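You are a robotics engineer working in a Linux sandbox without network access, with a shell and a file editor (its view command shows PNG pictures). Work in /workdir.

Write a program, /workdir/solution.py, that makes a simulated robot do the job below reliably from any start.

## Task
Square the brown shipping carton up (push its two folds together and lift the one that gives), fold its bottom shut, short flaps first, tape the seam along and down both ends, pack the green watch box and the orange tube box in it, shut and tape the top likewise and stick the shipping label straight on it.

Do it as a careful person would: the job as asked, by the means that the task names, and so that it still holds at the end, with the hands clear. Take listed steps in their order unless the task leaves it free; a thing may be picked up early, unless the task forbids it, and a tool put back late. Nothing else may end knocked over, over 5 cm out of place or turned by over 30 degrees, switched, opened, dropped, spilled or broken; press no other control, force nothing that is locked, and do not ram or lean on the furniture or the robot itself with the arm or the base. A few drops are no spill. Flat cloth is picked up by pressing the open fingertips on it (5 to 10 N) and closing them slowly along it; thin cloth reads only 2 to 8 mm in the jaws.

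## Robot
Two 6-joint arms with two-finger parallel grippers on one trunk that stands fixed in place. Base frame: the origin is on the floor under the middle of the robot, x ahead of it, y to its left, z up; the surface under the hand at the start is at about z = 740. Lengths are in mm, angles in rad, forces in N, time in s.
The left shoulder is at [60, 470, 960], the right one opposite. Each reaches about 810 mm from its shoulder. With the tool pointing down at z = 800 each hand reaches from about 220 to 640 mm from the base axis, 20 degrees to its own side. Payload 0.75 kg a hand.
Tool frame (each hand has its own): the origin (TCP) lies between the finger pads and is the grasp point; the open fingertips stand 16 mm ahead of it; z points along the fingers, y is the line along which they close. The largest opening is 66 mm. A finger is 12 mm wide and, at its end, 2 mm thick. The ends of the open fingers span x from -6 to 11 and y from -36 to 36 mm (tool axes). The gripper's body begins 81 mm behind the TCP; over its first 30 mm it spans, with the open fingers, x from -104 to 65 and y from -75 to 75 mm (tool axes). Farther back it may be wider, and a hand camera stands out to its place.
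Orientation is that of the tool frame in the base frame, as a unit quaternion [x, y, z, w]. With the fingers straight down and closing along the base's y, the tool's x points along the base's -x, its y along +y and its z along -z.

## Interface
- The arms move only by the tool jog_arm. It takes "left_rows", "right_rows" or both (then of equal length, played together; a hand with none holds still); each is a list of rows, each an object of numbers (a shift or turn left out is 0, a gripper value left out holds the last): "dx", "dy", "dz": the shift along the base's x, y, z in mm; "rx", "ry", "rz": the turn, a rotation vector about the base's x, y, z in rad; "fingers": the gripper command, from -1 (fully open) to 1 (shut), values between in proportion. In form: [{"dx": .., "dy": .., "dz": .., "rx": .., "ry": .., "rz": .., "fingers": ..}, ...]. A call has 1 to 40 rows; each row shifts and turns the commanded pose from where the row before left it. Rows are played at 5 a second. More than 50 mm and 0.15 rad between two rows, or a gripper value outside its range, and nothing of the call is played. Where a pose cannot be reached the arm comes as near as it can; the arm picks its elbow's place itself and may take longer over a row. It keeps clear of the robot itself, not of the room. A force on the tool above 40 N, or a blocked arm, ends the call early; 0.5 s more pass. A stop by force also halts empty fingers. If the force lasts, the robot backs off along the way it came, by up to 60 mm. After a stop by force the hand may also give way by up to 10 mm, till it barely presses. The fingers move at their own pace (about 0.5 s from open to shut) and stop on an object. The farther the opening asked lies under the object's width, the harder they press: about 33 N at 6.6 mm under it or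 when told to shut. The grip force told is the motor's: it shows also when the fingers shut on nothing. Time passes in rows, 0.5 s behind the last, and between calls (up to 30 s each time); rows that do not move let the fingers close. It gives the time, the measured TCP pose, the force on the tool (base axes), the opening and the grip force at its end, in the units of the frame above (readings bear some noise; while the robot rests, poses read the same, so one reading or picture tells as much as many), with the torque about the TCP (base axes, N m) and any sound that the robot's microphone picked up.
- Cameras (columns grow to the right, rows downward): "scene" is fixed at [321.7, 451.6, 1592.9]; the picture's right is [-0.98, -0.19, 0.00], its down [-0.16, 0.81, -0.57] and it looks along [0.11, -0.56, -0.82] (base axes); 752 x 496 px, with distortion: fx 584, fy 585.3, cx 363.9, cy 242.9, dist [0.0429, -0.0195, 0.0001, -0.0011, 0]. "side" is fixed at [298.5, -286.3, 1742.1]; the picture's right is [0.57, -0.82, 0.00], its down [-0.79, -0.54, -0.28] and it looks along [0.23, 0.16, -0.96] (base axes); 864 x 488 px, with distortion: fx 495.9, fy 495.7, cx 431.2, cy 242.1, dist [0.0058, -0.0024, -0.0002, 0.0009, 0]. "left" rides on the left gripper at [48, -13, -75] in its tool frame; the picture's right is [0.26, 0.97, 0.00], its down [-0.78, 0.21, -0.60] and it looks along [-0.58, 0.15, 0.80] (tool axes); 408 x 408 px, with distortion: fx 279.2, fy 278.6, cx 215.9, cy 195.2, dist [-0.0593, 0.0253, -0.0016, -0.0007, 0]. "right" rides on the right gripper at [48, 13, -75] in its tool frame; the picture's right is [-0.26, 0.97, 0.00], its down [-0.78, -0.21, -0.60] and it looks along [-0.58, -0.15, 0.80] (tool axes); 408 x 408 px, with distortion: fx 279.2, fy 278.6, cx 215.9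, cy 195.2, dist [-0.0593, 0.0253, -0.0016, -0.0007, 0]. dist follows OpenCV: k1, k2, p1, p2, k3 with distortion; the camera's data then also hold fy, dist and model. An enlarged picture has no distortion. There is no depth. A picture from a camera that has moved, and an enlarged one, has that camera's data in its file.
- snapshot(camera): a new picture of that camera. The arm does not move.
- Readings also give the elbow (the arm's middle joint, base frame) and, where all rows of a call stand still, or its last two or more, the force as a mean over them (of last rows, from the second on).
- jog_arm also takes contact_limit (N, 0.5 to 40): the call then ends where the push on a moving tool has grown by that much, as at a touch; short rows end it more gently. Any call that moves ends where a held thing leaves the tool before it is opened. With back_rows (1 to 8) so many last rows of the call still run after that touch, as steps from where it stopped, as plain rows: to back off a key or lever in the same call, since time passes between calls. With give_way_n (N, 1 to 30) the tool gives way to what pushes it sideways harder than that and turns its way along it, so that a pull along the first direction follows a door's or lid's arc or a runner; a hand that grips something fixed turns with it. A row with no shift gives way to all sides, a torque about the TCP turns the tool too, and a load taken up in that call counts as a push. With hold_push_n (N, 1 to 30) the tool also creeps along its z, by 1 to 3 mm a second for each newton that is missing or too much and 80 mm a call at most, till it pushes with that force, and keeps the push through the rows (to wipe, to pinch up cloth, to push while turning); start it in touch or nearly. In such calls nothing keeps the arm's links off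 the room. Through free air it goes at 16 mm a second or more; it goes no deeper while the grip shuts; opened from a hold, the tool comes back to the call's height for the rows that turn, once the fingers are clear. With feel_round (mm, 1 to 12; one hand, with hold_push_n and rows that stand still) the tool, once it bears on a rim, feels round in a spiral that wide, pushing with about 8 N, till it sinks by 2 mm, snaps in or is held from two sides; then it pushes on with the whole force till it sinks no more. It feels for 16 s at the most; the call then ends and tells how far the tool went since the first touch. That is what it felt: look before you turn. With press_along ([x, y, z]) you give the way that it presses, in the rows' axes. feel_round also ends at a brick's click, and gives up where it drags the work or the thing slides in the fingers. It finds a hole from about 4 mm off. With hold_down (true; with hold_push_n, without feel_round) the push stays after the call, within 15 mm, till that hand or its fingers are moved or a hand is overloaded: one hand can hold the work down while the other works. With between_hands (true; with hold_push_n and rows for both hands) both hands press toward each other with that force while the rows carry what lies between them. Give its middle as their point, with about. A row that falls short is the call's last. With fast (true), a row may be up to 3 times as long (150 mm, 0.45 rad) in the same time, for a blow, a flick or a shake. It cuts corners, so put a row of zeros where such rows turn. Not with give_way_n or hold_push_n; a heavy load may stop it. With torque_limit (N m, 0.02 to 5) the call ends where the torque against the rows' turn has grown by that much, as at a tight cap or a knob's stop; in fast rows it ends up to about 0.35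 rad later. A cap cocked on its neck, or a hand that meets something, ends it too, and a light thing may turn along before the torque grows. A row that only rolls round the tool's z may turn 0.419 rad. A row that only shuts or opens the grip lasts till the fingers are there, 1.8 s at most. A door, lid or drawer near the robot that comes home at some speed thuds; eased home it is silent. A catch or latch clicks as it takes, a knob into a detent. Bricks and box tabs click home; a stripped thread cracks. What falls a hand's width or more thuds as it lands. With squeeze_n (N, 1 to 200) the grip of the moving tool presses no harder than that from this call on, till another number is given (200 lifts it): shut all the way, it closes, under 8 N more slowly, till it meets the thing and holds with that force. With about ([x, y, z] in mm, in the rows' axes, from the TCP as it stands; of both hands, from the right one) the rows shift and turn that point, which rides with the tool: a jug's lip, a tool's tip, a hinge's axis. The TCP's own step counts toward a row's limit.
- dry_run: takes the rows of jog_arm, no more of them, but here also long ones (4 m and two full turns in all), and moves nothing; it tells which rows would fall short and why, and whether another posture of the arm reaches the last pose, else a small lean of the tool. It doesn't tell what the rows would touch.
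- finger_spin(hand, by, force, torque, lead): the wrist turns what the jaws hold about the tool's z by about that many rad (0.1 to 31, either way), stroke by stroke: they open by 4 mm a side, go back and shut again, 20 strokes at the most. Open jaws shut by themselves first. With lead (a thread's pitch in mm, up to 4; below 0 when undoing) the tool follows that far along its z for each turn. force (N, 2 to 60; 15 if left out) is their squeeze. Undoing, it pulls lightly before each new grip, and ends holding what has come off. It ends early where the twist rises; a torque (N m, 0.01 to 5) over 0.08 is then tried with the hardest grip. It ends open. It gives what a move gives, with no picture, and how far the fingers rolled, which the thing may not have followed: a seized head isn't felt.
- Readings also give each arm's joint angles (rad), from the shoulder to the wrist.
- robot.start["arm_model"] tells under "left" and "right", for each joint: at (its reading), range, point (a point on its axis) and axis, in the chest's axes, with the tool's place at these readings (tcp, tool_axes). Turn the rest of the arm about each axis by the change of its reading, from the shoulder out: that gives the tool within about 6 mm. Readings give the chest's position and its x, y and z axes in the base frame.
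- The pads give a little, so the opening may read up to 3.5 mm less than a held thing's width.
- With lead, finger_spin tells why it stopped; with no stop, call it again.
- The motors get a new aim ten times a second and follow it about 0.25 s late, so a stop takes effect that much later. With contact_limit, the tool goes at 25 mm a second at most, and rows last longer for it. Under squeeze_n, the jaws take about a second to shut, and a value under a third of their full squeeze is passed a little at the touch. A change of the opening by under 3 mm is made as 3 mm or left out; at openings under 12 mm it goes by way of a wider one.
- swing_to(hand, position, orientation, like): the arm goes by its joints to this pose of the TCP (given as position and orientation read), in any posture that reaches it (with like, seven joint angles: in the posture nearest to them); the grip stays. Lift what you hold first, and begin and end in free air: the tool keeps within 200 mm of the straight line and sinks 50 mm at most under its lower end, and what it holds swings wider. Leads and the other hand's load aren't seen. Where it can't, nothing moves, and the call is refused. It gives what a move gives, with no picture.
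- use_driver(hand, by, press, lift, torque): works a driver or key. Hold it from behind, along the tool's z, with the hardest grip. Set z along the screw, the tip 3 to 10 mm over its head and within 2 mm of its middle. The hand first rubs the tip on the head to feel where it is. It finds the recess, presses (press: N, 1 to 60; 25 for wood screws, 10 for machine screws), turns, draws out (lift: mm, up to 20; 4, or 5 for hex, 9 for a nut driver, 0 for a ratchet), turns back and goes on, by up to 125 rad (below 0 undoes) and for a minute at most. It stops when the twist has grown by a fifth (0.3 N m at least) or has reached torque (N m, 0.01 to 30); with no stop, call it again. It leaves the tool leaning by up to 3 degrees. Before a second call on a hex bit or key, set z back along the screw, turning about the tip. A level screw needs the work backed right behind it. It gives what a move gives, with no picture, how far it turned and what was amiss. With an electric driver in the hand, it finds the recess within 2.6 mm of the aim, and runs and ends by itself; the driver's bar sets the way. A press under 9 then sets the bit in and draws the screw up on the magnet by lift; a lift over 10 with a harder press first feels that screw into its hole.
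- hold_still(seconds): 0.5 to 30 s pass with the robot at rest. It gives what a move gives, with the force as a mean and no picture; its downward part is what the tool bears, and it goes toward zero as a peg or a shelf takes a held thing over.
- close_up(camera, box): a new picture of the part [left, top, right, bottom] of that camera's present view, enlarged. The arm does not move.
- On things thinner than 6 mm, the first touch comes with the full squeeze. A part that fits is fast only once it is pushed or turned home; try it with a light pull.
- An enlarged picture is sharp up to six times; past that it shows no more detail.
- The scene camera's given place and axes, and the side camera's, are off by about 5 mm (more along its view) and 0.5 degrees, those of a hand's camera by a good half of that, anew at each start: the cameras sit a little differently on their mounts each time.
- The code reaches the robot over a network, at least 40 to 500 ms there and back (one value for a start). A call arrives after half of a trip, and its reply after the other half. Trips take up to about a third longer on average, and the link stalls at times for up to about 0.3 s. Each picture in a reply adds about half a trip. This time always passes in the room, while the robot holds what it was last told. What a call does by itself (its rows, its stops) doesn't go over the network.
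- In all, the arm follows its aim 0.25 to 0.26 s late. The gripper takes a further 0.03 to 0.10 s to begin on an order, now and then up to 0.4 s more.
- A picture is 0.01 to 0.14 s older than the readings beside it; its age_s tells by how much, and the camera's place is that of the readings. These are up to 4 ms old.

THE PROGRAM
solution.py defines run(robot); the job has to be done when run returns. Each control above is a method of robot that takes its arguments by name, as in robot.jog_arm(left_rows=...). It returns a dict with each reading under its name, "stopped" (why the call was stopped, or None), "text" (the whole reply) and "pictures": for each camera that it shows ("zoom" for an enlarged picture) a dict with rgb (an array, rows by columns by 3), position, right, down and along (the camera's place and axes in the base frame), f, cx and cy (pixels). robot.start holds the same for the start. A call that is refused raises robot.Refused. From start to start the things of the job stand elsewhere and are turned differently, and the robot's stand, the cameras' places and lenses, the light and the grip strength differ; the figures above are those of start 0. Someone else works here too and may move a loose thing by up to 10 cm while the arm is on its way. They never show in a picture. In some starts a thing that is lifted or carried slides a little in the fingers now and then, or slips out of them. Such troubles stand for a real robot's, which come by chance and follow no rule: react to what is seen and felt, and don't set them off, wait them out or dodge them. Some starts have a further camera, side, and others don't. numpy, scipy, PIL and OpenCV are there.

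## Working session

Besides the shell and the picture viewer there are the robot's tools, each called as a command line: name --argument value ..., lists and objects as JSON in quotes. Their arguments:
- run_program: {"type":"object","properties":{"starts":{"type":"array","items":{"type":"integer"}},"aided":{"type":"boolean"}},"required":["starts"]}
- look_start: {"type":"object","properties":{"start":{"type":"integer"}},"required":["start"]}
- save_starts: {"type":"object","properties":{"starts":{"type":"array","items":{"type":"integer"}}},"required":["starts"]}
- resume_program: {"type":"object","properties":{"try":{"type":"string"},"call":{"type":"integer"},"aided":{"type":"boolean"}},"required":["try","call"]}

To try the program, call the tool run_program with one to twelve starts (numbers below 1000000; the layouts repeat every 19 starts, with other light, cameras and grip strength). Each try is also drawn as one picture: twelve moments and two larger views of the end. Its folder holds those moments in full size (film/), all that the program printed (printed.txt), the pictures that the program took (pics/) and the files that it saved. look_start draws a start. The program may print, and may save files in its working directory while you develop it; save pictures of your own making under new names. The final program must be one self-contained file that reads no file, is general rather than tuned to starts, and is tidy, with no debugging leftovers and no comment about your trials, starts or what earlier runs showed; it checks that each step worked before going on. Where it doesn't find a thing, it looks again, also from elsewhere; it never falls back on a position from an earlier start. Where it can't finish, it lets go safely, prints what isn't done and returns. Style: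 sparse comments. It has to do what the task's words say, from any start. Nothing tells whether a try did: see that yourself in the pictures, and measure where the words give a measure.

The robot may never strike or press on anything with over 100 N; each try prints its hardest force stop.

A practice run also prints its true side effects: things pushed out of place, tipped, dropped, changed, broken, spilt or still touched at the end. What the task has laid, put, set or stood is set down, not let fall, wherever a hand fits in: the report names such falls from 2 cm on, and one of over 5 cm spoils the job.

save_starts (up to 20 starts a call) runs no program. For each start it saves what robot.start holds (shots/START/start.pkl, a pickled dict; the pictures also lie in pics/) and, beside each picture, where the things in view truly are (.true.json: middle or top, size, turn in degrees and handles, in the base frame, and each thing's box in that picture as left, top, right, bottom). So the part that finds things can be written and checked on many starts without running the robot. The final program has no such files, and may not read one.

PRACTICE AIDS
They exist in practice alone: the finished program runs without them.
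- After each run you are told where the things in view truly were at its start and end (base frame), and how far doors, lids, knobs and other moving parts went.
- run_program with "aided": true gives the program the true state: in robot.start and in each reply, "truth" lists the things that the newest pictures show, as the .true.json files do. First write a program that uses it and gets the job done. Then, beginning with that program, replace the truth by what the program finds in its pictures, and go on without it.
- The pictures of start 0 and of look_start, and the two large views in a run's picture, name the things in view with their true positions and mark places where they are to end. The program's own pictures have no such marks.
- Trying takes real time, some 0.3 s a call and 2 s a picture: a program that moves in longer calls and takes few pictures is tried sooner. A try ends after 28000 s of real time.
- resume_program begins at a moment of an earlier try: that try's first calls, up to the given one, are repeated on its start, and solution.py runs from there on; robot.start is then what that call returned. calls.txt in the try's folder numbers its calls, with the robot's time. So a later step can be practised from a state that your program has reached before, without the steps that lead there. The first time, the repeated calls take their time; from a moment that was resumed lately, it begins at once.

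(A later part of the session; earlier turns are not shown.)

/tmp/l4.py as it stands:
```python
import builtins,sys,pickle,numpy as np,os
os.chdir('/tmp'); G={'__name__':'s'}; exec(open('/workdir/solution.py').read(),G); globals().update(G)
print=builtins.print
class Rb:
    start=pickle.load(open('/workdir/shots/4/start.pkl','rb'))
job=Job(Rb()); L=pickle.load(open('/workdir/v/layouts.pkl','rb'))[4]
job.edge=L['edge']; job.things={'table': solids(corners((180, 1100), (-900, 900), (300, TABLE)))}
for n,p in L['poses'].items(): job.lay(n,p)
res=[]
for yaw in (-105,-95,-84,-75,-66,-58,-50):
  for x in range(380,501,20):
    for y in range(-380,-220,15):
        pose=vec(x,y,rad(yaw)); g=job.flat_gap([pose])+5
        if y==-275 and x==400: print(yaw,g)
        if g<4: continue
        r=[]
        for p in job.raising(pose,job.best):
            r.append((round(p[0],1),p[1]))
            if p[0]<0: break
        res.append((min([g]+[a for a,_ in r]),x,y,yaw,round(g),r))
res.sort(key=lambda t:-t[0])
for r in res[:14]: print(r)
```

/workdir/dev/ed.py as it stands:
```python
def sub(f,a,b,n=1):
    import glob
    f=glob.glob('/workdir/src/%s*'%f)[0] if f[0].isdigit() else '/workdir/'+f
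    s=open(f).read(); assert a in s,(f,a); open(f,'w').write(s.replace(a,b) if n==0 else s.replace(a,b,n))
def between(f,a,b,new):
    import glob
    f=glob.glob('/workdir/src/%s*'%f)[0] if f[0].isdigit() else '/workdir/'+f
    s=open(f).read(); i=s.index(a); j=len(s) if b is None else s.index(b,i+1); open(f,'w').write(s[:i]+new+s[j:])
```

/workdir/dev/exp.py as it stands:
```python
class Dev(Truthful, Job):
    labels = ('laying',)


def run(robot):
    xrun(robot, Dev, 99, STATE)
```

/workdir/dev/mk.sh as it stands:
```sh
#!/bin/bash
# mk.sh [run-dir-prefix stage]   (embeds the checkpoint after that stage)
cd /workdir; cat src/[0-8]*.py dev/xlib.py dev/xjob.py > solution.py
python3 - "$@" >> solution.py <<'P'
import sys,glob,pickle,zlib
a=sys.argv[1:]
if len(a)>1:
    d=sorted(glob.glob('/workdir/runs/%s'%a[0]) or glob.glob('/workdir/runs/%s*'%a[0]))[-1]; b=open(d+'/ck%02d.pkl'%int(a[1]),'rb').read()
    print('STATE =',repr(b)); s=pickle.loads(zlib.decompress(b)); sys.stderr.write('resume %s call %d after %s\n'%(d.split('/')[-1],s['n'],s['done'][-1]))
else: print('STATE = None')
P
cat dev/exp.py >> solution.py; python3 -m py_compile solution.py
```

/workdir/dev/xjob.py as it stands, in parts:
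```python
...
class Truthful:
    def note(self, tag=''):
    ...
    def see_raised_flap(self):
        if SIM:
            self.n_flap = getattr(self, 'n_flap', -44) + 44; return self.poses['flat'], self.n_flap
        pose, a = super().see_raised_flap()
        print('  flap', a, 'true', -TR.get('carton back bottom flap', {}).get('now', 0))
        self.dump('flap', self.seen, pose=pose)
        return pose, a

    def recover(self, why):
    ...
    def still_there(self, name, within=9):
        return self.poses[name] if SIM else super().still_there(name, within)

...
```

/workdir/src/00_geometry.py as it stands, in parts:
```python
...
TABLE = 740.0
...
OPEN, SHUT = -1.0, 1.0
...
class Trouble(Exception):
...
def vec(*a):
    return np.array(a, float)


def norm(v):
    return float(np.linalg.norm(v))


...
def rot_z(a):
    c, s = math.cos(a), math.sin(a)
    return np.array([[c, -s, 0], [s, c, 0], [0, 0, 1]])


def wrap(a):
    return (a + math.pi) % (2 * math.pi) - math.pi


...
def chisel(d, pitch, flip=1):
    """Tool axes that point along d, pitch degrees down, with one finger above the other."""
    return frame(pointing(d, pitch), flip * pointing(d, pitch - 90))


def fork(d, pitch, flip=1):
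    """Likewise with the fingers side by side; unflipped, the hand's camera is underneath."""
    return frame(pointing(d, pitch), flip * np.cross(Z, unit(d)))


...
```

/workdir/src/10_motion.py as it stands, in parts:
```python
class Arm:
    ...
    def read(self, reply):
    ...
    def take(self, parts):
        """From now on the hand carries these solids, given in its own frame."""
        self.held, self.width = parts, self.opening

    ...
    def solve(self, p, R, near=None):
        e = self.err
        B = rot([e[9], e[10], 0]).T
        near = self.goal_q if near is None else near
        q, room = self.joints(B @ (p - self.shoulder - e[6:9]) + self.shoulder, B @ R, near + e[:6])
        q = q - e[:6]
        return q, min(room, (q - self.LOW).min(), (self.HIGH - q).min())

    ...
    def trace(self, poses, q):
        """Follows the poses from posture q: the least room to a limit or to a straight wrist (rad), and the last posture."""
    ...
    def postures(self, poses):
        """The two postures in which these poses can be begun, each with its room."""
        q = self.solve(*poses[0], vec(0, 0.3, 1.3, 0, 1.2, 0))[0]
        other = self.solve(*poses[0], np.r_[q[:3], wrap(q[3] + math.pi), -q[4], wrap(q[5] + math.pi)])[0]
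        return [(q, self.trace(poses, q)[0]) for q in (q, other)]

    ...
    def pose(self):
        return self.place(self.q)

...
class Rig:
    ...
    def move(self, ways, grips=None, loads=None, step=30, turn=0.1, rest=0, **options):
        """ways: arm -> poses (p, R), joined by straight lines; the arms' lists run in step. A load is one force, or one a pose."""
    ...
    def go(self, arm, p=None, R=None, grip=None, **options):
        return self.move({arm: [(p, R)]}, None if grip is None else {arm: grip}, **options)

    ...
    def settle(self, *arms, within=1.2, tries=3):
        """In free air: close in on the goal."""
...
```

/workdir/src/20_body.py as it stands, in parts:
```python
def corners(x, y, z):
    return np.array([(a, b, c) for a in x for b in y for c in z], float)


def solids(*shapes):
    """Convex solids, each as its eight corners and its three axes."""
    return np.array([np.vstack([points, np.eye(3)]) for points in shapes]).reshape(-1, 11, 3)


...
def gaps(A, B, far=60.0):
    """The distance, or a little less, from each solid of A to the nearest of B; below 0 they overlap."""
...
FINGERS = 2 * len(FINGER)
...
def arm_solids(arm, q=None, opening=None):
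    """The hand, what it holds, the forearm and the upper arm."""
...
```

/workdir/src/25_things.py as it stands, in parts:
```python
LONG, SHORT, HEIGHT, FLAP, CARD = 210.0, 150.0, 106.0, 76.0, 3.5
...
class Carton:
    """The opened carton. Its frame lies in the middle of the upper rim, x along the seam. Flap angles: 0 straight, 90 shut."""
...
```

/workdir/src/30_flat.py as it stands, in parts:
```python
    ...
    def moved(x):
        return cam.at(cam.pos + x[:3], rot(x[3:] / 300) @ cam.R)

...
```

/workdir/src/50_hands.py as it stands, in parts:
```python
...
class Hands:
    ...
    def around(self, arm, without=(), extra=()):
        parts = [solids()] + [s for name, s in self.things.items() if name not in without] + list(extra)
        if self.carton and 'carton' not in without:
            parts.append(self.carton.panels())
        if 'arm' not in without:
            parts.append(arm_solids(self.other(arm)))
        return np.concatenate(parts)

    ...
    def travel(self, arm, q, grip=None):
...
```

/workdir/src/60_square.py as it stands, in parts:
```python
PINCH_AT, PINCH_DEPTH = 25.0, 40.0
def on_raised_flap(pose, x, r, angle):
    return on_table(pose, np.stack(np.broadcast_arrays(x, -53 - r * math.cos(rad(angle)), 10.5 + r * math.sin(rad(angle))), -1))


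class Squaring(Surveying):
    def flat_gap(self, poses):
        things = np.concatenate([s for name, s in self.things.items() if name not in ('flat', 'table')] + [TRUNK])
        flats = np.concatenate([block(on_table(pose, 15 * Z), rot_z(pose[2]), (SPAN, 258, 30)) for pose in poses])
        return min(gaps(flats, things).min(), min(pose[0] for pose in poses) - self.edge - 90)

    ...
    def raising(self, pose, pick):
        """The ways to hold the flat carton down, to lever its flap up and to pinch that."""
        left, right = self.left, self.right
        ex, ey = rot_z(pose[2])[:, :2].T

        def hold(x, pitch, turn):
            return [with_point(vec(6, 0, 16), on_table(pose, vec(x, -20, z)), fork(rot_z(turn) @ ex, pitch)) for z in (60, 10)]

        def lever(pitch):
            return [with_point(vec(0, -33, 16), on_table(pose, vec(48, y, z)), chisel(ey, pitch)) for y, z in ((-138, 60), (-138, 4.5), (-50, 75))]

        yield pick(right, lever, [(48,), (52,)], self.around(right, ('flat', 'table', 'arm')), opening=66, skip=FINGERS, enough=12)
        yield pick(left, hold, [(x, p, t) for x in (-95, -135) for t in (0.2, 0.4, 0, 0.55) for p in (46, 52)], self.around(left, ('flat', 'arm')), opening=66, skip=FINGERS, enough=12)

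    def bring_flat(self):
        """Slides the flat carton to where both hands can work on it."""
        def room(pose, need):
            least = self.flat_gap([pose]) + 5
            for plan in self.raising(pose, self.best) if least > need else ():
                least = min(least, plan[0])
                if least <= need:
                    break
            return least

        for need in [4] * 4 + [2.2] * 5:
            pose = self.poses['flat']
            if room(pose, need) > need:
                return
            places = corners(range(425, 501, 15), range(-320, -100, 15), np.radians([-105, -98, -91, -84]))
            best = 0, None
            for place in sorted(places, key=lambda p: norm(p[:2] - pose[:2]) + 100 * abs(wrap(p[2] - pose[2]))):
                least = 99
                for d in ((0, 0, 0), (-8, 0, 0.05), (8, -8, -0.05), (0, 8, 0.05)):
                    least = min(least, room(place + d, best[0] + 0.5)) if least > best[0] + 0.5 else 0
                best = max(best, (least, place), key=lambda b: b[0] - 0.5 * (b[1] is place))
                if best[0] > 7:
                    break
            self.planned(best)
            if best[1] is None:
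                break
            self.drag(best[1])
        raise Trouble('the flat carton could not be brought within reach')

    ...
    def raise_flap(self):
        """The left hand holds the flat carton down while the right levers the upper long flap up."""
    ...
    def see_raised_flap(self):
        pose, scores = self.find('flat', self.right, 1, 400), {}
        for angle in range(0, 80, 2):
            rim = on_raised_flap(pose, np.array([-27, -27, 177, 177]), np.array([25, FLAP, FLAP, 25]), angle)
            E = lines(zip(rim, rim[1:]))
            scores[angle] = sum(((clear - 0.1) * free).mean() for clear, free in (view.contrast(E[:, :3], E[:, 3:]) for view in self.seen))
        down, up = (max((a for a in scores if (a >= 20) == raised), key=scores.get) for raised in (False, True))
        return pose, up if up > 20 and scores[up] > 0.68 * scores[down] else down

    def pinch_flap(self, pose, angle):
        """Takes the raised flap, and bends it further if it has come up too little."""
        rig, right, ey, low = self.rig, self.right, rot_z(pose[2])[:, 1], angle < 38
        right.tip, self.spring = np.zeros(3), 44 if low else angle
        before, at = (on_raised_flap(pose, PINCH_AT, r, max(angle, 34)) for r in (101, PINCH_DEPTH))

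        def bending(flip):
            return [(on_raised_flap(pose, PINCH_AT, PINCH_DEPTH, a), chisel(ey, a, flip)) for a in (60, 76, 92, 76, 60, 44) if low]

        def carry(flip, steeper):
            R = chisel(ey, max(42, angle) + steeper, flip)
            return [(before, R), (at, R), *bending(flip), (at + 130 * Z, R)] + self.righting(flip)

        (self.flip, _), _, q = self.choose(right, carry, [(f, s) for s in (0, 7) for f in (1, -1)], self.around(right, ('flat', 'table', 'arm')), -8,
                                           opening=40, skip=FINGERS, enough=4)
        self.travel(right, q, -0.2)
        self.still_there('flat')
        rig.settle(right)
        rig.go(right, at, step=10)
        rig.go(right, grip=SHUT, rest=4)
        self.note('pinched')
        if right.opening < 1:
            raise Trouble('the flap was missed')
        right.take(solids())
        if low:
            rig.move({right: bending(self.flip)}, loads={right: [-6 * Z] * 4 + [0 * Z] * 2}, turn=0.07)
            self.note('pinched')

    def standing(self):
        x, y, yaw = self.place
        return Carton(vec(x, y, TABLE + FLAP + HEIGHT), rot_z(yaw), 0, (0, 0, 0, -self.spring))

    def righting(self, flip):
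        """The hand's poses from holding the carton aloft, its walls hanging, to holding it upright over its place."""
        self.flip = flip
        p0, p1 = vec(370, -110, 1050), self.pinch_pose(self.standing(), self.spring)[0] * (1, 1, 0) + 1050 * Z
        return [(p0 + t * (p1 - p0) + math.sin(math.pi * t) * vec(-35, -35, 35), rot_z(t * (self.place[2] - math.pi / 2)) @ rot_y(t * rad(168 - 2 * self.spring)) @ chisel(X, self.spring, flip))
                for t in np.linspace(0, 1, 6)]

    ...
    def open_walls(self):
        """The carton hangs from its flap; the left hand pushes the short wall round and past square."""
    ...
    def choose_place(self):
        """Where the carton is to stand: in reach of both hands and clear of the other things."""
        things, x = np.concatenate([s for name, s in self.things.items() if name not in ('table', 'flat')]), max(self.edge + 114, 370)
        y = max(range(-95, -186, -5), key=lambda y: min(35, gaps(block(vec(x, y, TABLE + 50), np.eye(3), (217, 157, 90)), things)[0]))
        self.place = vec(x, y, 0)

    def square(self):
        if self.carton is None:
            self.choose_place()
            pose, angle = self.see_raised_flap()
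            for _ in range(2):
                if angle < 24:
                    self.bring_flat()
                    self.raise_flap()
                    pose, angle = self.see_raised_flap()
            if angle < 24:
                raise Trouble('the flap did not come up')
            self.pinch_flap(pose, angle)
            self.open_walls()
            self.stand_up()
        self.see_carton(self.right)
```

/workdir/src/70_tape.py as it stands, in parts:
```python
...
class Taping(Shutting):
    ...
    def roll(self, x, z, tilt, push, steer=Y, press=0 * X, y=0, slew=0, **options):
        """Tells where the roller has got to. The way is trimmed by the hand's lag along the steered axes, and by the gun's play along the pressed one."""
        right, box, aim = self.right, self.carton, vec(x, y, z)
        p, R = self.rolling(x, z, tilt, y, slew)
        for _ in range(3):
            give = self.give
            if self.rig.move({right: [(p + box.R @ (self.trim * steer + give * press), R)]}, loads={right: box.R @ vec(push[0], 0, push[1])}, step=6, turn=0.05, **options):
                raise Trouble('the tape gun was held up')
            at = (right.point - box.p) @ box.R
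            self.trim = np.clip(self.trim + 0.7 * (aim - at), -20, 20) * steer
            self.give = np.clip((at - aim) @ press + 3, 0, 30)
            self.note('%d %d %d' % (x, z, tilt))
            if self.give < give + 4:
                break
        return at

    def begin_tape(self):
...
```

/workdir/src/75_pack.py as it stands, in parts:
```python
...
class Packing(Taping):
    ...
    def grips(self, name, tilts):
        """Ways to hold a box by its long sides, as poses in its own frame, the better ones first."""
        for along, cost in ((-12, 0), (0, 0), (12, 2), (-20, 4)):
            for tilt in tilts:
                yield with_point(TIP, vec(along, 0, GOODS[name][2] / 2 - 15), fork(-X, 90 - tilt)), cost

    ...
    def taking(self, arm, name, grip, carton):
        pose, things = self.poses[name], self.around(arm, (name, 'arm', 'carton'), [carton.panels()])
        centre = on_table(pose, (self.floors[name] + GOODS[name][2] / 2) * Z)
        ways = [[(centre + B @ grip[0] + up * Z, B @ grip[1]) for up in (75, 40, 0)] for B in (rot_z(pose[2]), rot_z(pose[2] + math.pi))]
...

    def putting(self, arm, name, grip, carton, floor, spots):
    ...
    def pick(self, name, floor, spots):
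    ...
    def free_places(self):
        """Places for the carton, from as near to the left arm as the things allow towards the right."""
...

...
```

```bash
cd /workdir && python3 - <<'P'
exec(open('dev/ed.py').read())
sub('60', "for t in (0.2, 0.4, 0, 0.55) for p", "for t in (0.2, 0.4, 0, 0.55, -0.2) for p")
sub('60', "corners(range(425, 501, 15), range(-320, -100, 15), np.radians([-105, -98, -91, -84]))", "corners(range(410, 501, 15), range(-320, -100, 15), np.radians([-105, -98, -91, -84, -60, -52]))")
sub('60', "key=lambda p: norm(p[:2] - pose[:2]) + 100 * abs(wrap(p[2] - pose[2]))", "key=lambda p: norm(p[:2] - pose[:2]) + 100 * abs(wrap(p[2] - pose[2])) + 200 * (p[2] > -1.3)")
P
dev/mk.sh; python3 /tmp/l4.py | tail -14 | head -8; time python3 dev/sim.py 4 | cut -c1-170 | head -40
```

```text
(np.float64(10.7), 420, -290, -50, 15, [(12, (48,)), (np.float64(10.7), (-135, 46, -0.2))])
(np.float64(6.2), 400, -290, -50, 23, [(np.float64(8.3), (52,)), (np.float64(6.2), (-135, 52, -0.2))])
(np.float64(5.2), 400, -275, -50, 10, [(np.float64(5.2), (52,)), (np.float64(9.5), (-135, 52, -0.2))])
(np.float64(4.1), 400, -305, -50, 30, [(np.float64(8.3), (52,)), (np.float64(4.1), (-135, 46, -0.2))])
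(np.float64(3.4), 440, -290, -58, 11, [(np.float64(3.4), (48,)), (np.float64(11.2), (-135, 46, -0.2))])
(np.float64(-2.2), 460, -350, -105, 18, [(np.float64(-2.2), (48,))])
(np.float64(-3.4), 440, -260, -105, 7, [(np.float64(-3.4), (52,))])
(np.float64(-4.7), 440, -335, -105, 37, [(np.float64(-4.7), (52,))])
== 0 find the things t=0 calls 0 cpu 1
== 1 square the carton t=6 calls 2 cpu 1
  planned (np.float64(5.863818977211421), array([ 425.  , -290.  ,   -0.91]))
  choose right rub room 12.0 (0, 180) [ 0.35  0.24  2.06  0.    0.84 -1.35]
  choose right lever room 12.0 (48,) [-0.13  0.07  2.65  1.76  0.53 -0.92]
  choose left hold room 8.0 (-135, 46, -0.2) [ 1.24  1.07  0.82 -0.26  0.51  0.36]
     pose 1 [ 317.82 -195.51  765.68] q [ 1.24  1.17  0.79 -0.3   0.44  0.41] room 0.05 part 7 gap 37.4 to [640.   0. 520.] trunk 6 26.9
  choose right carry room -100.2 (1, 0) [-0.09  0.14  2.74  2.09  0.64 -1.25]
     pose 6 [ 366.71 -250.71 1083.29] q [ 0.6   0.06  1.42  3.18 -1.66 -0.02] room -0.13 part 6 gap 60.0 to [401.  -6. 770.] trunk 0 50.0
     pose 7 [ 389.43 -273.81 1070.57] q [ 0.38  0.05  1.51  3.46 -1.56  0.06] room -0.41 part 6 gap 60.0 to [401.  -6. 770.] trunk 0 50.0
     pose 8 [ 420.   -289.05 1050.  ] q [ 0.19  0.03  1.68  3.74 -1.35  0.08] room -0.69 part 6 gap 60.0 to [401.  -6. 770.] trunk 0 50.0
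TROUBLE the right hand has no room
TROUBLE the right hand has no room
TROUBLE the right hand has no room
TROUBLE the right hand has no room
GAVE UP the right hand has no room
real	0m2.018s
user	0m2.161s
sys	0m0.048s
```

```bash
cd /workdir && grep -h "choose right carry" /tmp/sim_*.log | cut -c1-120 | head -20; cat > /tmp/l4b.py <<'P'
exec(open('/tmp/l4.py').read().split('res=[]')[0])
job.choose_place(); print(job.place); job.spring=44; right=job.right
pose=vec(425,-290,-0.91); ey=rot_z(pose[2])[:,1]
for pl in (job.place, vec(370,-140,0), vec(370,-95,0)):
  job.place=pl
  for flip in (1,-1):
    R=chisel(ey,44,flip); before,at=(on_raised_flap(pose,PINCH_AT,r,44) for r in (101,PINCH_DEPTH))
    way=[(before,R),(at,R),(at+130*Z,R)]+job.righting(flip)
    for q,room in right.postures(way):
        qs=[q]
        for i in range(1,len(way)): qs.append(right.trace(way[i-1:i+1],qs[-1])[1])
        print(pl,flip,'%.2f'%room,'q4',np.array(qs)[:,3],'q5',np.array(qs)[:,4],'q6',np.array(qs)[[0,3,-1],5])
P
python3 /tmp/l4b.py
```

```text
  choose right carry room 4.0 (-1, 7) [ 0.99  0.17  2.52 -1.62  0.5   0.8 ]
  choose right carry room 4.0 (-1, 0) [ 1.17  0.37  2.24 -1.33  0.79  0.82]
  choose right carry room 4.0 (-1, 0) [ 1.16  0.31  2.36 -1.58  0.67  0.89]
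  choose right carry room 4.0 (-1, 7) [ 1.03  0.2   2.46 -1.52  0.53  0.75]
  choose right carry room 4.0 (-1, 0) [ 0.96  0.3   2.38 -1.63  0.66  0.91]
  choose right carry room 4.0 (-1, 0) [ 1.03  0.3   2.38 -1.68  0.63  0.91]
  choose right carry room 4.0 (-1, 0) [ 1.04  0.29  2.4  -1.55  0.7   0.92]
  choose right carry room 4.0 (-1, 0) [ 0.96  0.33  2.31 -1.54  0.68  0.85]
  choose right carry room 4.0 (-1, 0) [ 1.19  0.35  2.29 -1.5   0.7   0.84]
  choose right carry room 4.0 (-1, 0) [ 0.96  0.26  2.48 -1.83  0.61  1.01]
  choose right carry room 4.0 (-1, 7) [ 0.87  0.19  2.48 -1.72  0.44  0.77]
  choose right carry room 4.0 (-1, 0) [ 1.1   0.27  2.45 -1.55  0.72  0.97]
  choose right carry room 4.0 (-1, 0) [ 1.    0.27  2.45 -1.62  0.68  0.97]
  choose right carry room 4.0 (-1, 7) [ 1.03  0.2   2.46 -1.53  0.53  0.75]
  choose right carry room 4.0 (-1, 0) [ 1.15  0.48  2.01 -1.27  0.77  0.63]
  choose right carry room 4.0 (-1, 0) [ 1.13  0.34  2.31 -1.55  0.67  0.85]
  choose right carry room 4.0 (-1, 0) [ 1.07  0.27  2.46 -1.54  0.72  0.97]
  choose right carry room 4.0 (-1, 0) [ 1.14  0.29  2.41 -1.57  0.69  0.93]
[ 370. -185.    0.]
[ 370. -185.    0.] 1 -0.17 q4 [ 2.25  2.52  1.5  -0.81 -0.51 -0.24  0.04  0.31  0.6 ] q5 [0.63 0.71 0.39 1.12 1.43 1.62 1.66 1.56 1.35] q6 [-1.31  2.98  3.22]
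[ 370. -185.    0.] 1 -3.31 q4 [-0.89 -0.62 -1.65 -3.95 -3.65 -3.38 -3.11 -2.83 -2.54] q5 [-0.63 -0.71 -0.39 -1.12 -1.43 -1.62 -1.66 -1.56 -1.35] q6 [1.83 6.12 6.36]
[ 370. -185.    0.] -1 -3.31 q4 [ 2.25  2.52  1.5  -0.81 -0.51 -0.24  0.04  0.31  0.6 ] q5 [0.63 0.71 0.39 1.12 1.43 1.62 1.66 1.56 1.35] q6 [1.83 6.12 6.36]
[ 370. -185.    0.] -1 -0.96 q4 [-0.89 -0.62 -1.65 -3.95 -3.65 -3.38 -3.11 -2.83 -2.54] q5 [-0.63 -0.71 -0.39 -1.12 -1.43 -1.62 -1.66 -1.56 -1.35] q6 [-1.31  2.98  3.22]
[ 370. -140.    0.] 1 -0.27 q4 [ 2.25  2.52  1.5  -0.81 -0.51 -0.24  0.04  0.31  0.59] q5 [0.63 0.71 0.39 1.12 1.44 1.64 1.68 1.55 1.29] q6 [-1.31  2.98  3.32]
[ 370. -140.    0.] 1 -3.42 q4 [-0.89 -0.62 -1.65 -3.95 -3.66 -3.39 -3.11 -2.83 -2.55] q5 [-0.63 -0.71 -0.39 -1.12 -1.44 -1.64 -1.68 -1.55 -1.29] q6 [1.83 6.12 6.47]
[ 370. -140.    0.] -1 -3.42 q4 [ 2.25  2.52  1.5  -0.81 -0.51 -0.24  0.04  0.31  0.59] q5 [0.63 0.71 0.39 1.12 1.44 1.64 1.68 1.55 1.29] q6 [1.83 6.12 6.47]
[ 370. -140.    0.] -1 -0.96 q4 [-0.89 -0.62 -1.65 -3.95 -3.66 -3.39 -3.11 -2.83 -2.55] q5 [-0.63 -0.71 -0.39 -1.12 -1.44 -1.64 -1.68 -1.55 -1.29] q6 [-1.31  2.98  3.32]
[370. -95.   0.] 1 -0.38 q4 [ 2.25  2.52  1.5  -0.81 -0.51 -0.25  0.04  0.31  0.57] q5 [0.63 0.71 0.39 1.12 1.46 1.66 1.7  1.55 1.24] q6 [-1.31  2.98  3.43]
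[370. -95.   0.] 1 -3.52 q4 [-0.89 -0.62 -1.65 -3.95 -3.66 -3.39 -3.11 -2.84 -2.57] q5 [-0.63 -0.71 -0.39 -1.12 -1.46 -1.66 -1.7  -1.55 -1.24] q6 [1.83 6.12 6.57]
[370. -95.   0.] -1 -3.52 q4 [ 2.25  2.52  1.5  -0.81 -0.51 -0.25  0.04  0.31  0.57] q5 [0.63 0.71 0.39 1.12 1.46 1.66 1.7  1.55 1.24] q6 [1.83 6.12 6.57]
[370. -95.   0.] -1 -0.96 q4 [-0.89 -0.62 -1.65 -3.95 -3.66 -3.39 -3.11 -2.84 -2.57] q5 [-0.63 -0.71 -0.39 -1.12 -1.46 -1.66 -1.7  -1.55 -1.24] q6 [-1.31  2.98  3.43]
```

```bash
cd /workdir && python3 - <<'P'
exec(open('dev/ed.py').read())
sub('60', '''    def bring_flat(self):
        """Slides the flat carton to where both hands can work on it."""
        def room(pose, need):
            least = self.flat_gap([pose]) + 5
            for plan in self.raising(pose, self.best) if least > need else ():
                least = min(least, plan[0])''', '''    def bring_flat(self, plans, spare=0):
        """Slides the flat carton to where these plans leave the hands room."""
        def room(pose, need):
            least = self.flat_gap([pose]) + 5 + spare
            for plan in plans(pose, self.best) if least > need else ():
                least = min(least, plan[0] + spare)''')
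between('60', "    def pinch_flap", "    def standing", '''    def bending(self, pose, flip):
        """The way to bend the pinched flap further, if it has come up too little."""
        return [(on_raised_flap(pose, PINCH_AT, PINCH_DEPTH, a), chisel(rot_z(pose[2])[:, 1], a, flip)) for a in (60, 76, 92, 76, 60, 44) if self.raised < 38]

    def pinching(self, pose, pick):
        before, at = (on_raised_flap(pose, PINCH_AT, r, max(self.raised, 34)) for r in (101, PINCH_DEPTH))

        def carry(flip, steeper):
            R = chisel(rot_z(pose[2])[:, 1], max(42, self.raised) + steeper, flip)
            return [(before, R), (at, R), *self.bending(pose, flip), (at + 130 * Z, R)] + self.righting(flip)

        yield pick(self.right, carry, [(f, s) for s in (0, 7) for f in (1, -1)], self.around(self.right, ('flat', 'table', 'arm')), opening=40, skip=FINGERS, enough=4)

    def pinch_flap(self):
        rig, right, pose = self.rig, self.right, self.poses['flat']
        right.tip = np.zeros(3)
        (self.flip, _), way, q = next(self.pinching(pose, functools.partial(self.choose, least=-8)))
        self.travel(right, q, -0.2)
        self.still_there('flat')
        rig.settle(right)
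        rig.move({right: way[1:2]}, step=10)
        rig.go(right, grip=SHUT, rest=4)
        self.note('pinched')
        if right.opening < 1:
            raise Trouble('the flap was missed')
        right.take(solids())
        if self.bending(pose, self.flip):
            rig.move({right: self.bending(pose, self.flip)}, loads={right: [-6 * Z] * 4 + [0 * Z] * 2}, turn=0.07)
            self.note('pinched')

''')
between('60', "            pose, angle = self.see_raised_flap()\n            for _", "            self.open_walls()", '''            self.raised = self.see_raised_flap()
            for _ in range(2):
                if self.raised < 24:
                    self.bring_flat(self.raising)
                    self.raise_flap()
                    self.raised = self.see_raised_flap()
            if self.raised < 24:
                raise Trouble('the flap did not come up')
            self.spring = 44 if self.raised < 38 else self.raised
            self.bring_flat(self.pinching, 11)
            self.pinch_flap()
''')
sub('60', "return pose, up if up > 20", "return up if up > 20")
sub('dev/xjob.py', "return self.poses['flat'], self.n_flap", "return min(self.n_flap, int(ARGS[0]) if ARGS else 44)")
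sub('dev/xjob.py', """        pose, a = super().see_raised_flap()""", """        a = super().see_raised_flap(); pose = self.poses['flat']""")
sub('dev/xjob.py', "        return pose, a\n", "        return a\n")
P
dev/mk.sh; time python3 dev/sim.py 4 | cut -c1-170 | grep -v "pose " | head -60
```

```text
== 0 find the things t=0 calls 0 cpu 1
== 1 square the carton t=6 calls 2 cpu 1
  planned (np.float64(5.863818977211421), array([ 425.  , -290.  ,   -0.91]))
  choose right rub room 12.0 (0, 180) [ 0.35  0.24  2.06  0.    0.84 -1.35]
  choose right lever room 12.0 (48,) [-0.13  0.07  2.65  1.76  0.53 -0.92]
  choose left hold room 8.0 (-135, 46, -0.2) [ 1.24  1.07  0.82 -0.26  0.51  0.36]
  planned (np.float64(9.49157992956259), array([ 425.  , -290.  ,   -1.71]))
  choose right rub room 12.0 (0, 90) [ 0.46  0.38  1.83  0.    0.93 -0.26]
  choose right carry room 2.8 (-1, 7) [ 1.08  0.17  2.52 -1.27  0.69  0.85]
  choose left push room 20.0 (0.25, 1) [ 0.7   0.22  1.5   0.51  0.88 -0.84]
== 2 fold the far short flap of the bottom t=134 calls 49 cpu 3
  choose right fold room 4.3 (15, 1, 0) [ 0.71  0.17  1.67 -0.49  0.67  2.4 ]
  choose right straddle room 14.4 (0, 1, -12) [0.62 0.45 1.17 0.   1.52 2.16]
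== 3 fold the near short flap of the bottom t=176 calls 73 cpu 4
  choose right fold room 19.9 (15, -1, 24) [0.75 0.28 1.51 0.3  2.04 2.11]
  choose right straddle room 13.4 (0, -1, 12) [ 0.87 -0.01  1.82  0.    1.33  2.38]
== 4 fold the long flaps of the bottom and tape them t=218 calls 97 cpu 4
  choose right fold room 20.0 (0, 1, 0) [0.66 0.16 1.65 0.73 1.01 0.28]
  choose left push room 17.8 (0, -1) [0.96 0.53 1.31 0.86 0.58 0.48]
  choose right push room 20.0 (0, 1) [-0.16  0.42  2.05  1.3   1.61 -0.93]
  TAPE (True,)
== 5 turn the carton over t=382 calls 185 cpu 6
  choose left roll room 9.7 (1,) [ 0.93  0.71  1.8   2.42  0.92 -2.73]
  choose right roll room 20.0 (-1,) [-0.14  0.52  2.27  1.32  1.51 -2.8 ]
  choose left roll room 14.6 (1,) [ 0.85  0.81  1.7  -0.82 -1.11 -1.12]
  choose right roll room 20.0 (-1,) [-0.14  0.6   2.31 -1.71 -1.6  -1.33]
== 6 open its top t=453 calls 211 cpu 7
  choose left fold room 20.0 (0, -1, 0) [0.98 0.8  0.87 0.5  0.9  0.78]
  choose right fold room 20.0 (0, 1, 0) [ 0.28  0.03  2.1   0.88  0.99 -0.21]
== 7 pack the green box t=487 calls 226 cpu 8
  planned ('green', -99, None)
TROUBLE no hand can take the green box
TROUBLE no hand can take the green box
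TROUBLE no hand can take the green box
TROUBLE no hand can take the green box
GAVE UP no hand can take the green box
real	0m9.103s
user	0m9.204s
sys	0m0.045s
```

```bash
cd /workdir && python3 - <<'P'
exec(open('dev/ed.py').read())
sub('60', "least = self.flat_gap([pose]) + 5 + spare", "least = self.flat_gap([pose]) + 5 + spare * (pose is self.poses['flat'])")
P
cat src/75_pack.py
```

```text
INSIDE = 6  # the height of the carton's floor


class Packing(Taping):
    def quarter_roll(self, middle, R0, first):
        """Rolls the carton onto its next face, away from the robot."""
        half = vec(LONG / 2 + CARD, SHORT / 2 + CARD, (HEIGHT + FLAP + CARD) / 2)
        goal, turn = vec(*self.place[:2], 0), wrap(self.place[2] - math.atan2(R0[1, 0], R0[0, 0]))
        steps = [(0, 0, 32), (0, 0, 1)] + [(t, 18, 1) for t in np.linspace(0, 1, 7)] + [(1, 0, 1), (1, 0, 32)]

        def roll(side):
            way = []
            for t, up, off in steps:
                angle = (t + (not first)) * math.pi / 2
                R = rot_z(t * turn) @ R0 @ rot_y(angle)
                centre = (middle + t * (goal - middle)) * (1, 1, 0) + (TABLE + abs(R[2]) @ half + up) * Z
                a = rad(8) * math.cos(angle)
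                hand = frame(R @ vec(0, -side * math.cos(a), -math.sin(a)), R[:, 0] * (side if first else -side))
                way.append(with_point(TIP, centre + R @ vec(-35, side * (half[1] + off), 45 if first else -24), hand))
            return way

        self.clasp(roll, R0[:, 1])
        self.things['bulk'] = block(goal + (TABLE + 108) * Z, rot_z(self.place[2]), (186, 157, 217))

    def turn_over(self):
        x, y, yaw = self.place
        if self.carton and self.carton.lower[LEFT] < 45:
            self.quarter_roll(self.carton.p, self.carton.R, True)
            self.carton = None
        if not self.carton:
            self.quarter_roll(vec(x, y, 0), rot_z(yaw), False)
            del self.things['bulk']
            self.carton = Carton(vec(x, y, TABLE + HEIGHT + 2), rot_z(yaw), 0, (0, 0, 0, 0), (90, 90, 90, 90))
            self.note('turned')
        self.park(self.left)
        self.see_carton(self.right)

    def grips(self, name, tilts):
        """Ways to hold a box by its long sides, as poses in its own frame, the better ones first."""
        for along, cost in ((-12, 0), (0, 0), (12, 2), (-20, 4)):
            for tilt in tilts:
                yield with_point(TIP, vec(along, 0, GOODS[name][2] / 2 - 15), fork(-X, 90 - tilt)), cost

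    def plan_packing(self, name, floor, spots):
        """The arm and its grip, and where the carton is to stand while it takes the box."""
        self.places, best = self.free_places(), (-99, None)
        cartons = [self.carton] + [self.carton.moved(place) for place in self.places]
        for arm in (self.left, self.right):
            for grip, cost in self.grips(name, (18, 24, 12, 6)):
                if best[0] > 7 - cost:
                    break
                takes = [min(10, self.taking(arm, name, grip, carton)[0]) for carton in cartons]
                if max(takes) < 0:
                    continue
                for j, under in enumerate(cartons):
                    put = self.putting(arm, name, grip, under, floor, spots(arm))[0]
                    for i, take in enumerate(takes):
                        worth = min(take, put) - cost - 3 * (i > 0) - 3 * (i != j) - 0.1 * (i + j)
                        if min(take, put) >= 0 and worth > best[0] and (i == j or (arm is self.left and j > 0)):
                            best = worth, (arm, grip, cartons[i].pose)
        self.planned((name, round(best[0], 1), best[1] and (best[1][0].name, best[1][1][0], best[1][1][1][:, 2], best[1][2])))
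        return best[1]

    def taking(self, arm, name, grip, carton):
        pose, things = self.poses[name], self.around(arm, (name, 'arm', 'carton'), [carton.panels()])
        centre = on_table(pose, (self.floors[name] + GOODS[name][2] / 2) * Z)
        ways = [[(centre + B @ grip[0] + up * Z, B @ grip[1]) for up in (75, 40, 0)] for B in (rot_z(pose[2]), rot_z(pose[2] + math.pi))]
        return max(((*self.rate(arm, way, things, min(66, GOODS[name][1] + 14)), way) for way in ways), key=lambda t: t[0])

    def putting(self, arm, name, grip, carton, floor, spots):
        size, held, tried = GOODS[name], arm.held, []
        arm.held = placed(block(np.zeros(3), np.eye(3), size), -grip[1].T @ grip[0], grip[1].T)
        for x, y, yaw in spots:
            centre, B = carton.at(x, y, 0) * (1, 1, 0) + (floor + size[2] / 2) * Z, carton.R @ rot_z(rad(yaw))
            way = [(centre + B @ grip[0] + carton.R @ vec(0, back * arm.side, up), B @ grip[1]) for back, up in ((35, 945 - floor), (12, 870 - floor), (0, 45), (0, 0))]
            tried.append((*self.rate(arm, way, carton.panels()[:8], size[1] + 6, enough=10), way, arm.held))
        arm.held = held
        return max(tried, key=lambda t: t[0])

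    def holds(self, arm, name):
        return abs(arm.opening - GOODS[name][1] + 1.5) < 4

    def check_grip(self, arm, name):
        if not self.holds(arm, name):
            raise Trouble('the %s box is not in the hand' % name)

    def grasp(self, arm, name, grip):
        rig = self.rig
        arm.tip = np.zeros(3)
        self.park(self.other(arm))
        _, q, way = self.taking(arm, name, grip, self.carton)
        self.travel(arm, q, max(OPEN, 1 - (GOODS[name][1] + 14) / 33))
        self.still_there(name)
        for pose in way[1:]:
            rig.move({arm: [pose]}, step=12)
            rig.settle(arm)
        rig.go(arm, grip=SHUT, rest=7, squeeze_n=10)
        self.note('gripped')
        self.check_grip(arm, name)
        self.hold(arm, self.things.pop(name))
        self.carried = arm, name, way
        return way

    def set_down(self, arm, name, way):
        """Lowers the held box to the last of these poses, and comes back without it."""
        rig = self.rig
        rig.move({arm: way[:-1]}, step=15)
        rig.settle(arm)
        rig.move({arm: [(way[-1][0] + 12 * Z, way[-1][1])]}, step=10)
        self.note('low')
        rig.move({arm: [(way[-1][0] - 4 * Z, None)]}, step=3, rest=2)
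        self.note('set')
        arm.let_go()
        self.carried = None
        rig.go(arm, grip=1 - (GOODS[name][1] + 8) / 33, rest=3, squeeze_n=200)
        rig.move({arm: way[-2::-1]}, step=15)
        self.note('packed')

    def set_back(self):
        arm, name, way = self.carried
        self.travel(arm, arm.solve(*way[0])[0])
        self.set_down(arm, name, way)
        self.lay(name, self.poses[name])

    def pull_clear(self, name, more=solids()):
        """Sets a box that is hemmed in down where there is more room round it."""
        tried = [(self.taking(arm, name, grip, self.carton)[0] - cost, arm, grip) for arm in (self.left, self.right) for grip, cost in self.grips(name, (32, 18, 0))]
        room, arm, grip = max(tried, key=lambda t: t[0])
        if room < -6:
            raise Trouble('no hand can take the %s box' % name)
        board, raised = self.things['board'], self.floors[name] > 0
        others = np.concatenate([self.around(arm, (name, 'table', 'arm') + ('board',) * raised), more])
        _, q, way = self.taking(arm, name, grip, self.carton)

        def worth(d):
            middle = on_table(self.poses[name], 5 * Z) + d
            if middle[0] < self.edge + 50 or arm.trace([(p + d, R) for p, R in way], q)[0] < 0.03:
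                return -99
            if raised and gaps(block(middle, np.eye(3), (4, 4, 4)), board)[0] > 0:
                return -99
            return gaps(placed(self.things[name], d, np.eye(3)), others)[0] - 0.15 * norm(d)

        d = max(grid((-90, 90), (-90, 90), 0, 15), key=worth)
        self.planned(('pull', name, round(room), d))
        self.grasp(arm, name, grip)
        self.set_down(arm, name, [(way[-1][0] + shift, way[-1][1]) for shift in (14 * Z, d + 14 * Z, d)])
        self.leave(arm, 60 * Z)
        self.lay(name, self.poses[name] + d)

    def see_inside(self, name):
        """The box's place in the carton's frame, or None if it is not in there."""
        self.see_carton(self.right)
        box = self.carton
        for attempt in range(2):
            points = box.p + grid((-70, 70), (-40, 40), -50, 35) @ box.R.T
            self.watch(self.right, points, 300, attempt > 0, steep=True)
            views, fits = self.views(points), []
            for floor in {INSIDE, INSIDE + GOODS['green'][2] * (name == 'orange')}:
                model = box_model(name, floor)
                shown = [view.without(above(box.panels()[:8], TABLE + floor + GOODS[name][2])) for view in views]
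                pose, clear, _ = model.fit(shown, model.search(shown, box.p - (85, 55, 0), box.p + (85, 55, 0), 9, np.radians(range(0, 360, 15))))
                like = model.resemblance(shown, pose)
                self.matched(name, shown, pose, clear, _, like)
                fits += [(like * clear, pose)] * int(like > 0.15 and clear > 0.36)
            if fits:
                return (on_table(max(fits, key=lambda fit: fit[0])[1], 0 * Z) - box.p) @ box.R
        return None

    def pick(self, name, floor, spots):
        for _ in range(3):
            self.park(self.right)
            self.find(name, self.left, 1, 280)
            self.park(self.left)
            plan = self.plan_packing(name, floor, spots)
            if plan:
                break
            self.pull_clear(name)
        else:
            raise Trouble('no hand can put the %s box into the carton' % name)
        arm, self.grip, place = plan
        self.bring_carton(place)
        way = self.grasp(arm, name, self.grip)
        self.tried.add(name)
        self.rig.move({arm: way[:1]}, step=15, rest=3)
        self.note('lifted')

    def pack(self, name, floor, spots):
        if not self.carried:
            spot = self.see_inside(name) if name in self.tried else None
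            if spot is not None:
                return spot
            self.pick(name, floor, spots)
        arm = self.carried[0]
        self.check_grip(arm, name)
        for within in (8, 3) if arm is self.left else ():
            places = [self.carton.pose] + self.places
            rooms = [self.putting(arm, name, self.grip, self.carton.moved(place), floor, spots(arm))[0] - 5 * (i > 0) - 0.1 * i for i, place in enumerate(places)]
            if np.argmax(rooms):
                self.travel(arm, arm.solve(vec(340, 260, 980), arm.goal[1])[0])
                self.bring_carton(places[np.argmax(rooms)], within)
        room, q, way, arm.held = self.putting(arm, name, self.grip, self.carton, floor, spots(arm))
        if room < -4:
            self.set_back()
            raise Trouble('the %s box does not go in' % name)
        self.park(self.other(arm))
        self.travel(arm, q)
        self.check_grip(arm, name)
        self.carton_still_there()
        self.rig.settle(arm)
        self.set_down(arm, name, way)
        self.park(self.left)
        spot = self.see_inside(name)
        if spot is None:
            raise Trouble('the %s box is not in the carton' % name)
        return spot

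    def free_places(self):
        """Places for the carton, from as near to the left arm as the things allow towards the right."""
        things, places = np.concatenate([s for name, s in self.things.items() if name != 'table']), []
        for x in (max(self.edge + 115, 370), max(self.edge + 80, 305)):
            ys = [y for y in range(-50, -330, -5) if gaps(block(vec(x, y, TABLE + 50), np.eye(3), (217, 157, 90)), things)[0] > 12]
            places += [(x, y, 0.0) for y in (ys[:1] if places else ys[::9][:4])]
        return places

    def packed(self, name):
        self.things.pop(name, None)
        self.poses.pop(name, None)

    def pack_green(self):
        """The boxes go one on the other in the middle, where the short flaps pass them."""
        self.stack = self.pack('green', TABLE + INSIDE, lambda arm: [(x, y * arm.side, yaw * arm.side) for yaw in (90, 105) for y in (-17, -8) for x in (0, -6)])
        self.packed('green')

    def pack_orange(self):
        x, y, _ = self.stack
        self.pack('orange', TABLE + INSIDE + GOODS['green'][2], lambda arm: [(x, np.clip(y, -8, 8), 90 * arm.side)])
        self.packed('orange')
        self.choose_place()
```

```bash
cd /workdir && dev/mk.sh && cat > /tmp/l4c.py <<'P'
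exec(open('/tmp/l4.py').read().split('res=[]')[0])
job.choose_place(); del job.things['flat']; job.floors=dict(green=9,orange=9)
x,y,_=job.place
job.carton=Carton(vec(x, y, TABLE + HEIGHT + 2), rot_z(0), 0, (0, -38, 0, -38), (90, 90, 90, 90))
for a in (job.left,job.right): a.q=a.goal_q=a.solve(vec(300,380*a.side,1080),fork(X,90),vec(0,0,1.5,0,1.5,0))[0]
places=job.free_places(); print(places)
name='green'; spots=lambda arm: [(x, y * arm.side, yaw * arm.side) for yaw in (90, 105) for y in (-17, -8) for x in (0, -6)]
for arm in (job.left,job.right):
  for grip,cost in list(job.grips(name,(18,24,12,6,0)))[:10]:
    cs=[job.carton]+[job.carton.moved(p) for p in places]
    print(arm.name,cost,grip[1][:,2],'take',[int(job.taking(arm,name,grip,c)[0]) for c in cs],'put',[int(job.putting(arm,name,grip,c,TABLE+6,spots(arm))[0]) for c in cs])
arm=job.right; grip=list(job.grips(name,(18,)))[0][0]
r,q,way=job.taking(arm,name,grip,cs[-2])
for pose in way:
    q=arm.solve(*pose,q)[0]; parts=arm_solids(arm,q,66)
    print(q,{n:(int(gaps(parts,t).min()),int(gaps(parts,t).argmin())) for n,t in job.things.items()})
P
python3 /tmp/l4c.py
```

```text
[(370, -170, 0.0), (370, -215, 0.0), (370, -260, 0.0), (370, -305, 0.0), (305, -165, 0.0)]
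left 0 [-0.31 -0.   -0.95] take [-12, -18, -8, -8, -8, -19] put [-101, -100, -101, -102, -102, -100]
left 0 [-0.41 -0.   -0.91] take [-7, -11, -7, -7, -7, -12] put [-100, -100, -101, -101, -102, -100]
left 0 [-0.21 -0.   -0.98] take [-20, -23, -8, -8, -8, -24] put [-101, -101, -101, -102, -103, -100]
left 0 [-0.1  -0.   -0.99] take [-15, -27, -11, -7, -7, -22] put [-101, -101, -102, -102, -103, -101]
left 0 [-0. -0. -1.] take [-10, -19, -10, -6, -6, -18] put [-102, -101, -102, -103, -103, -101]
left 0 [-0.31 -0.   -0.95] take [-10, -14, -10, -10, -10, -15] put [-100, -100, -101, -101, -102, -100]
left 0 [-0.41 -0.   -0.91] take [-10, -10, -10, -10, -10, -10] put [-100, -100, -100, -101, -102, -17]
left 0 [-0.21 -0.   -0.98] take [-17, -21, -10, -10, -10, -22] put [-101, -101, -101, -102, -102, -100]
left 0 [-0.1  -0.   -0.99] take [-25, -26, -7, -7, -7, -27] put [-101, -101, -101, -102, -103, -100]
left 0 [-0. -0. -1.] take [-14, -29, -9, -9, -9, -26] put [-101, -101, -102, -103, -103, -101]
right 0 [-0.31 -0.   -0.95] take [-29, -41, -6, -3, -3, -30] put [10, 10, 10, 10, 10, 10]
right 0 [-0.41 -0.   -0.91] take [-32, -44, -9, 0, 0, -36] put [1, 1, 1, 1, 1, 1]
right 0 [-0.21 -0.   -0.98] take [-25, -36, -7, -7, -7, -22] put [7, 7, 7, 7, 7, 7]
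right 0 [-0.1  -0.   -0.99] take [-15, -30, -11, -11, -11, -11] put [-7, -7, -7, -7, -7, -7]
right 0 [-0. -0. -1.] take [-10, -19, -10, -10, -10, -10] put [-22, -22, -22, -22, -22, -22]
right 0 [-0.31 -0.   -0.95] take [-37, -49, -13, -1, -1, -40] put [1, 1, 1, 1, 1, 1]
right 0 [-0.41 -0.   -0.91] take [-40, -52, -17, 2, 2, -46] put [-8, -8, -8, -8, -8, -8]
right 0 [-0.21 -0.   -0.98] take [-33, -43, -7, -5, -5, -32] put [9, 9, 9, 9, 9, 9]
right 0 [-0.1  -0.   -0.99] take [-25, -38, -7, -7, -7, -20] put [1, 1, 1, 1, 1, 1]
right 0 [-0. -0. -1.] take [-14, -29, -9, -9, -9, -15] put [-13, -13, -13, -13, -13, -13]
[ 0.93  0.69  1.21  0.02  0.93 -0.08] {'table': (60, 0), 'green': (58, 0), 'orange': (60, 0), 'gun': (60, 0), 'label': (39, 1), 'board': (60, 0), 'leaflet': (60, 0)}
[ 0.93  0.74  1.24  0.03  0.85 -0.08] {'table': (60, 0), 'green': (23, 0), 'orange': (60, 0), 'gun': (60, 0), 'label': (16, 1), 'board': (60, 0), 'leaflet': (60, 0)}
[ 0.93  0.81  1.26  0.03  0.76 -0.08] {'table': (34, 0), 'green': (5, 1), 'orange': (60, 0), 'gun': (60, 0), 'label': (-3, 3), 'board': (25, 0), 'leaflet': (60, 0)}
```

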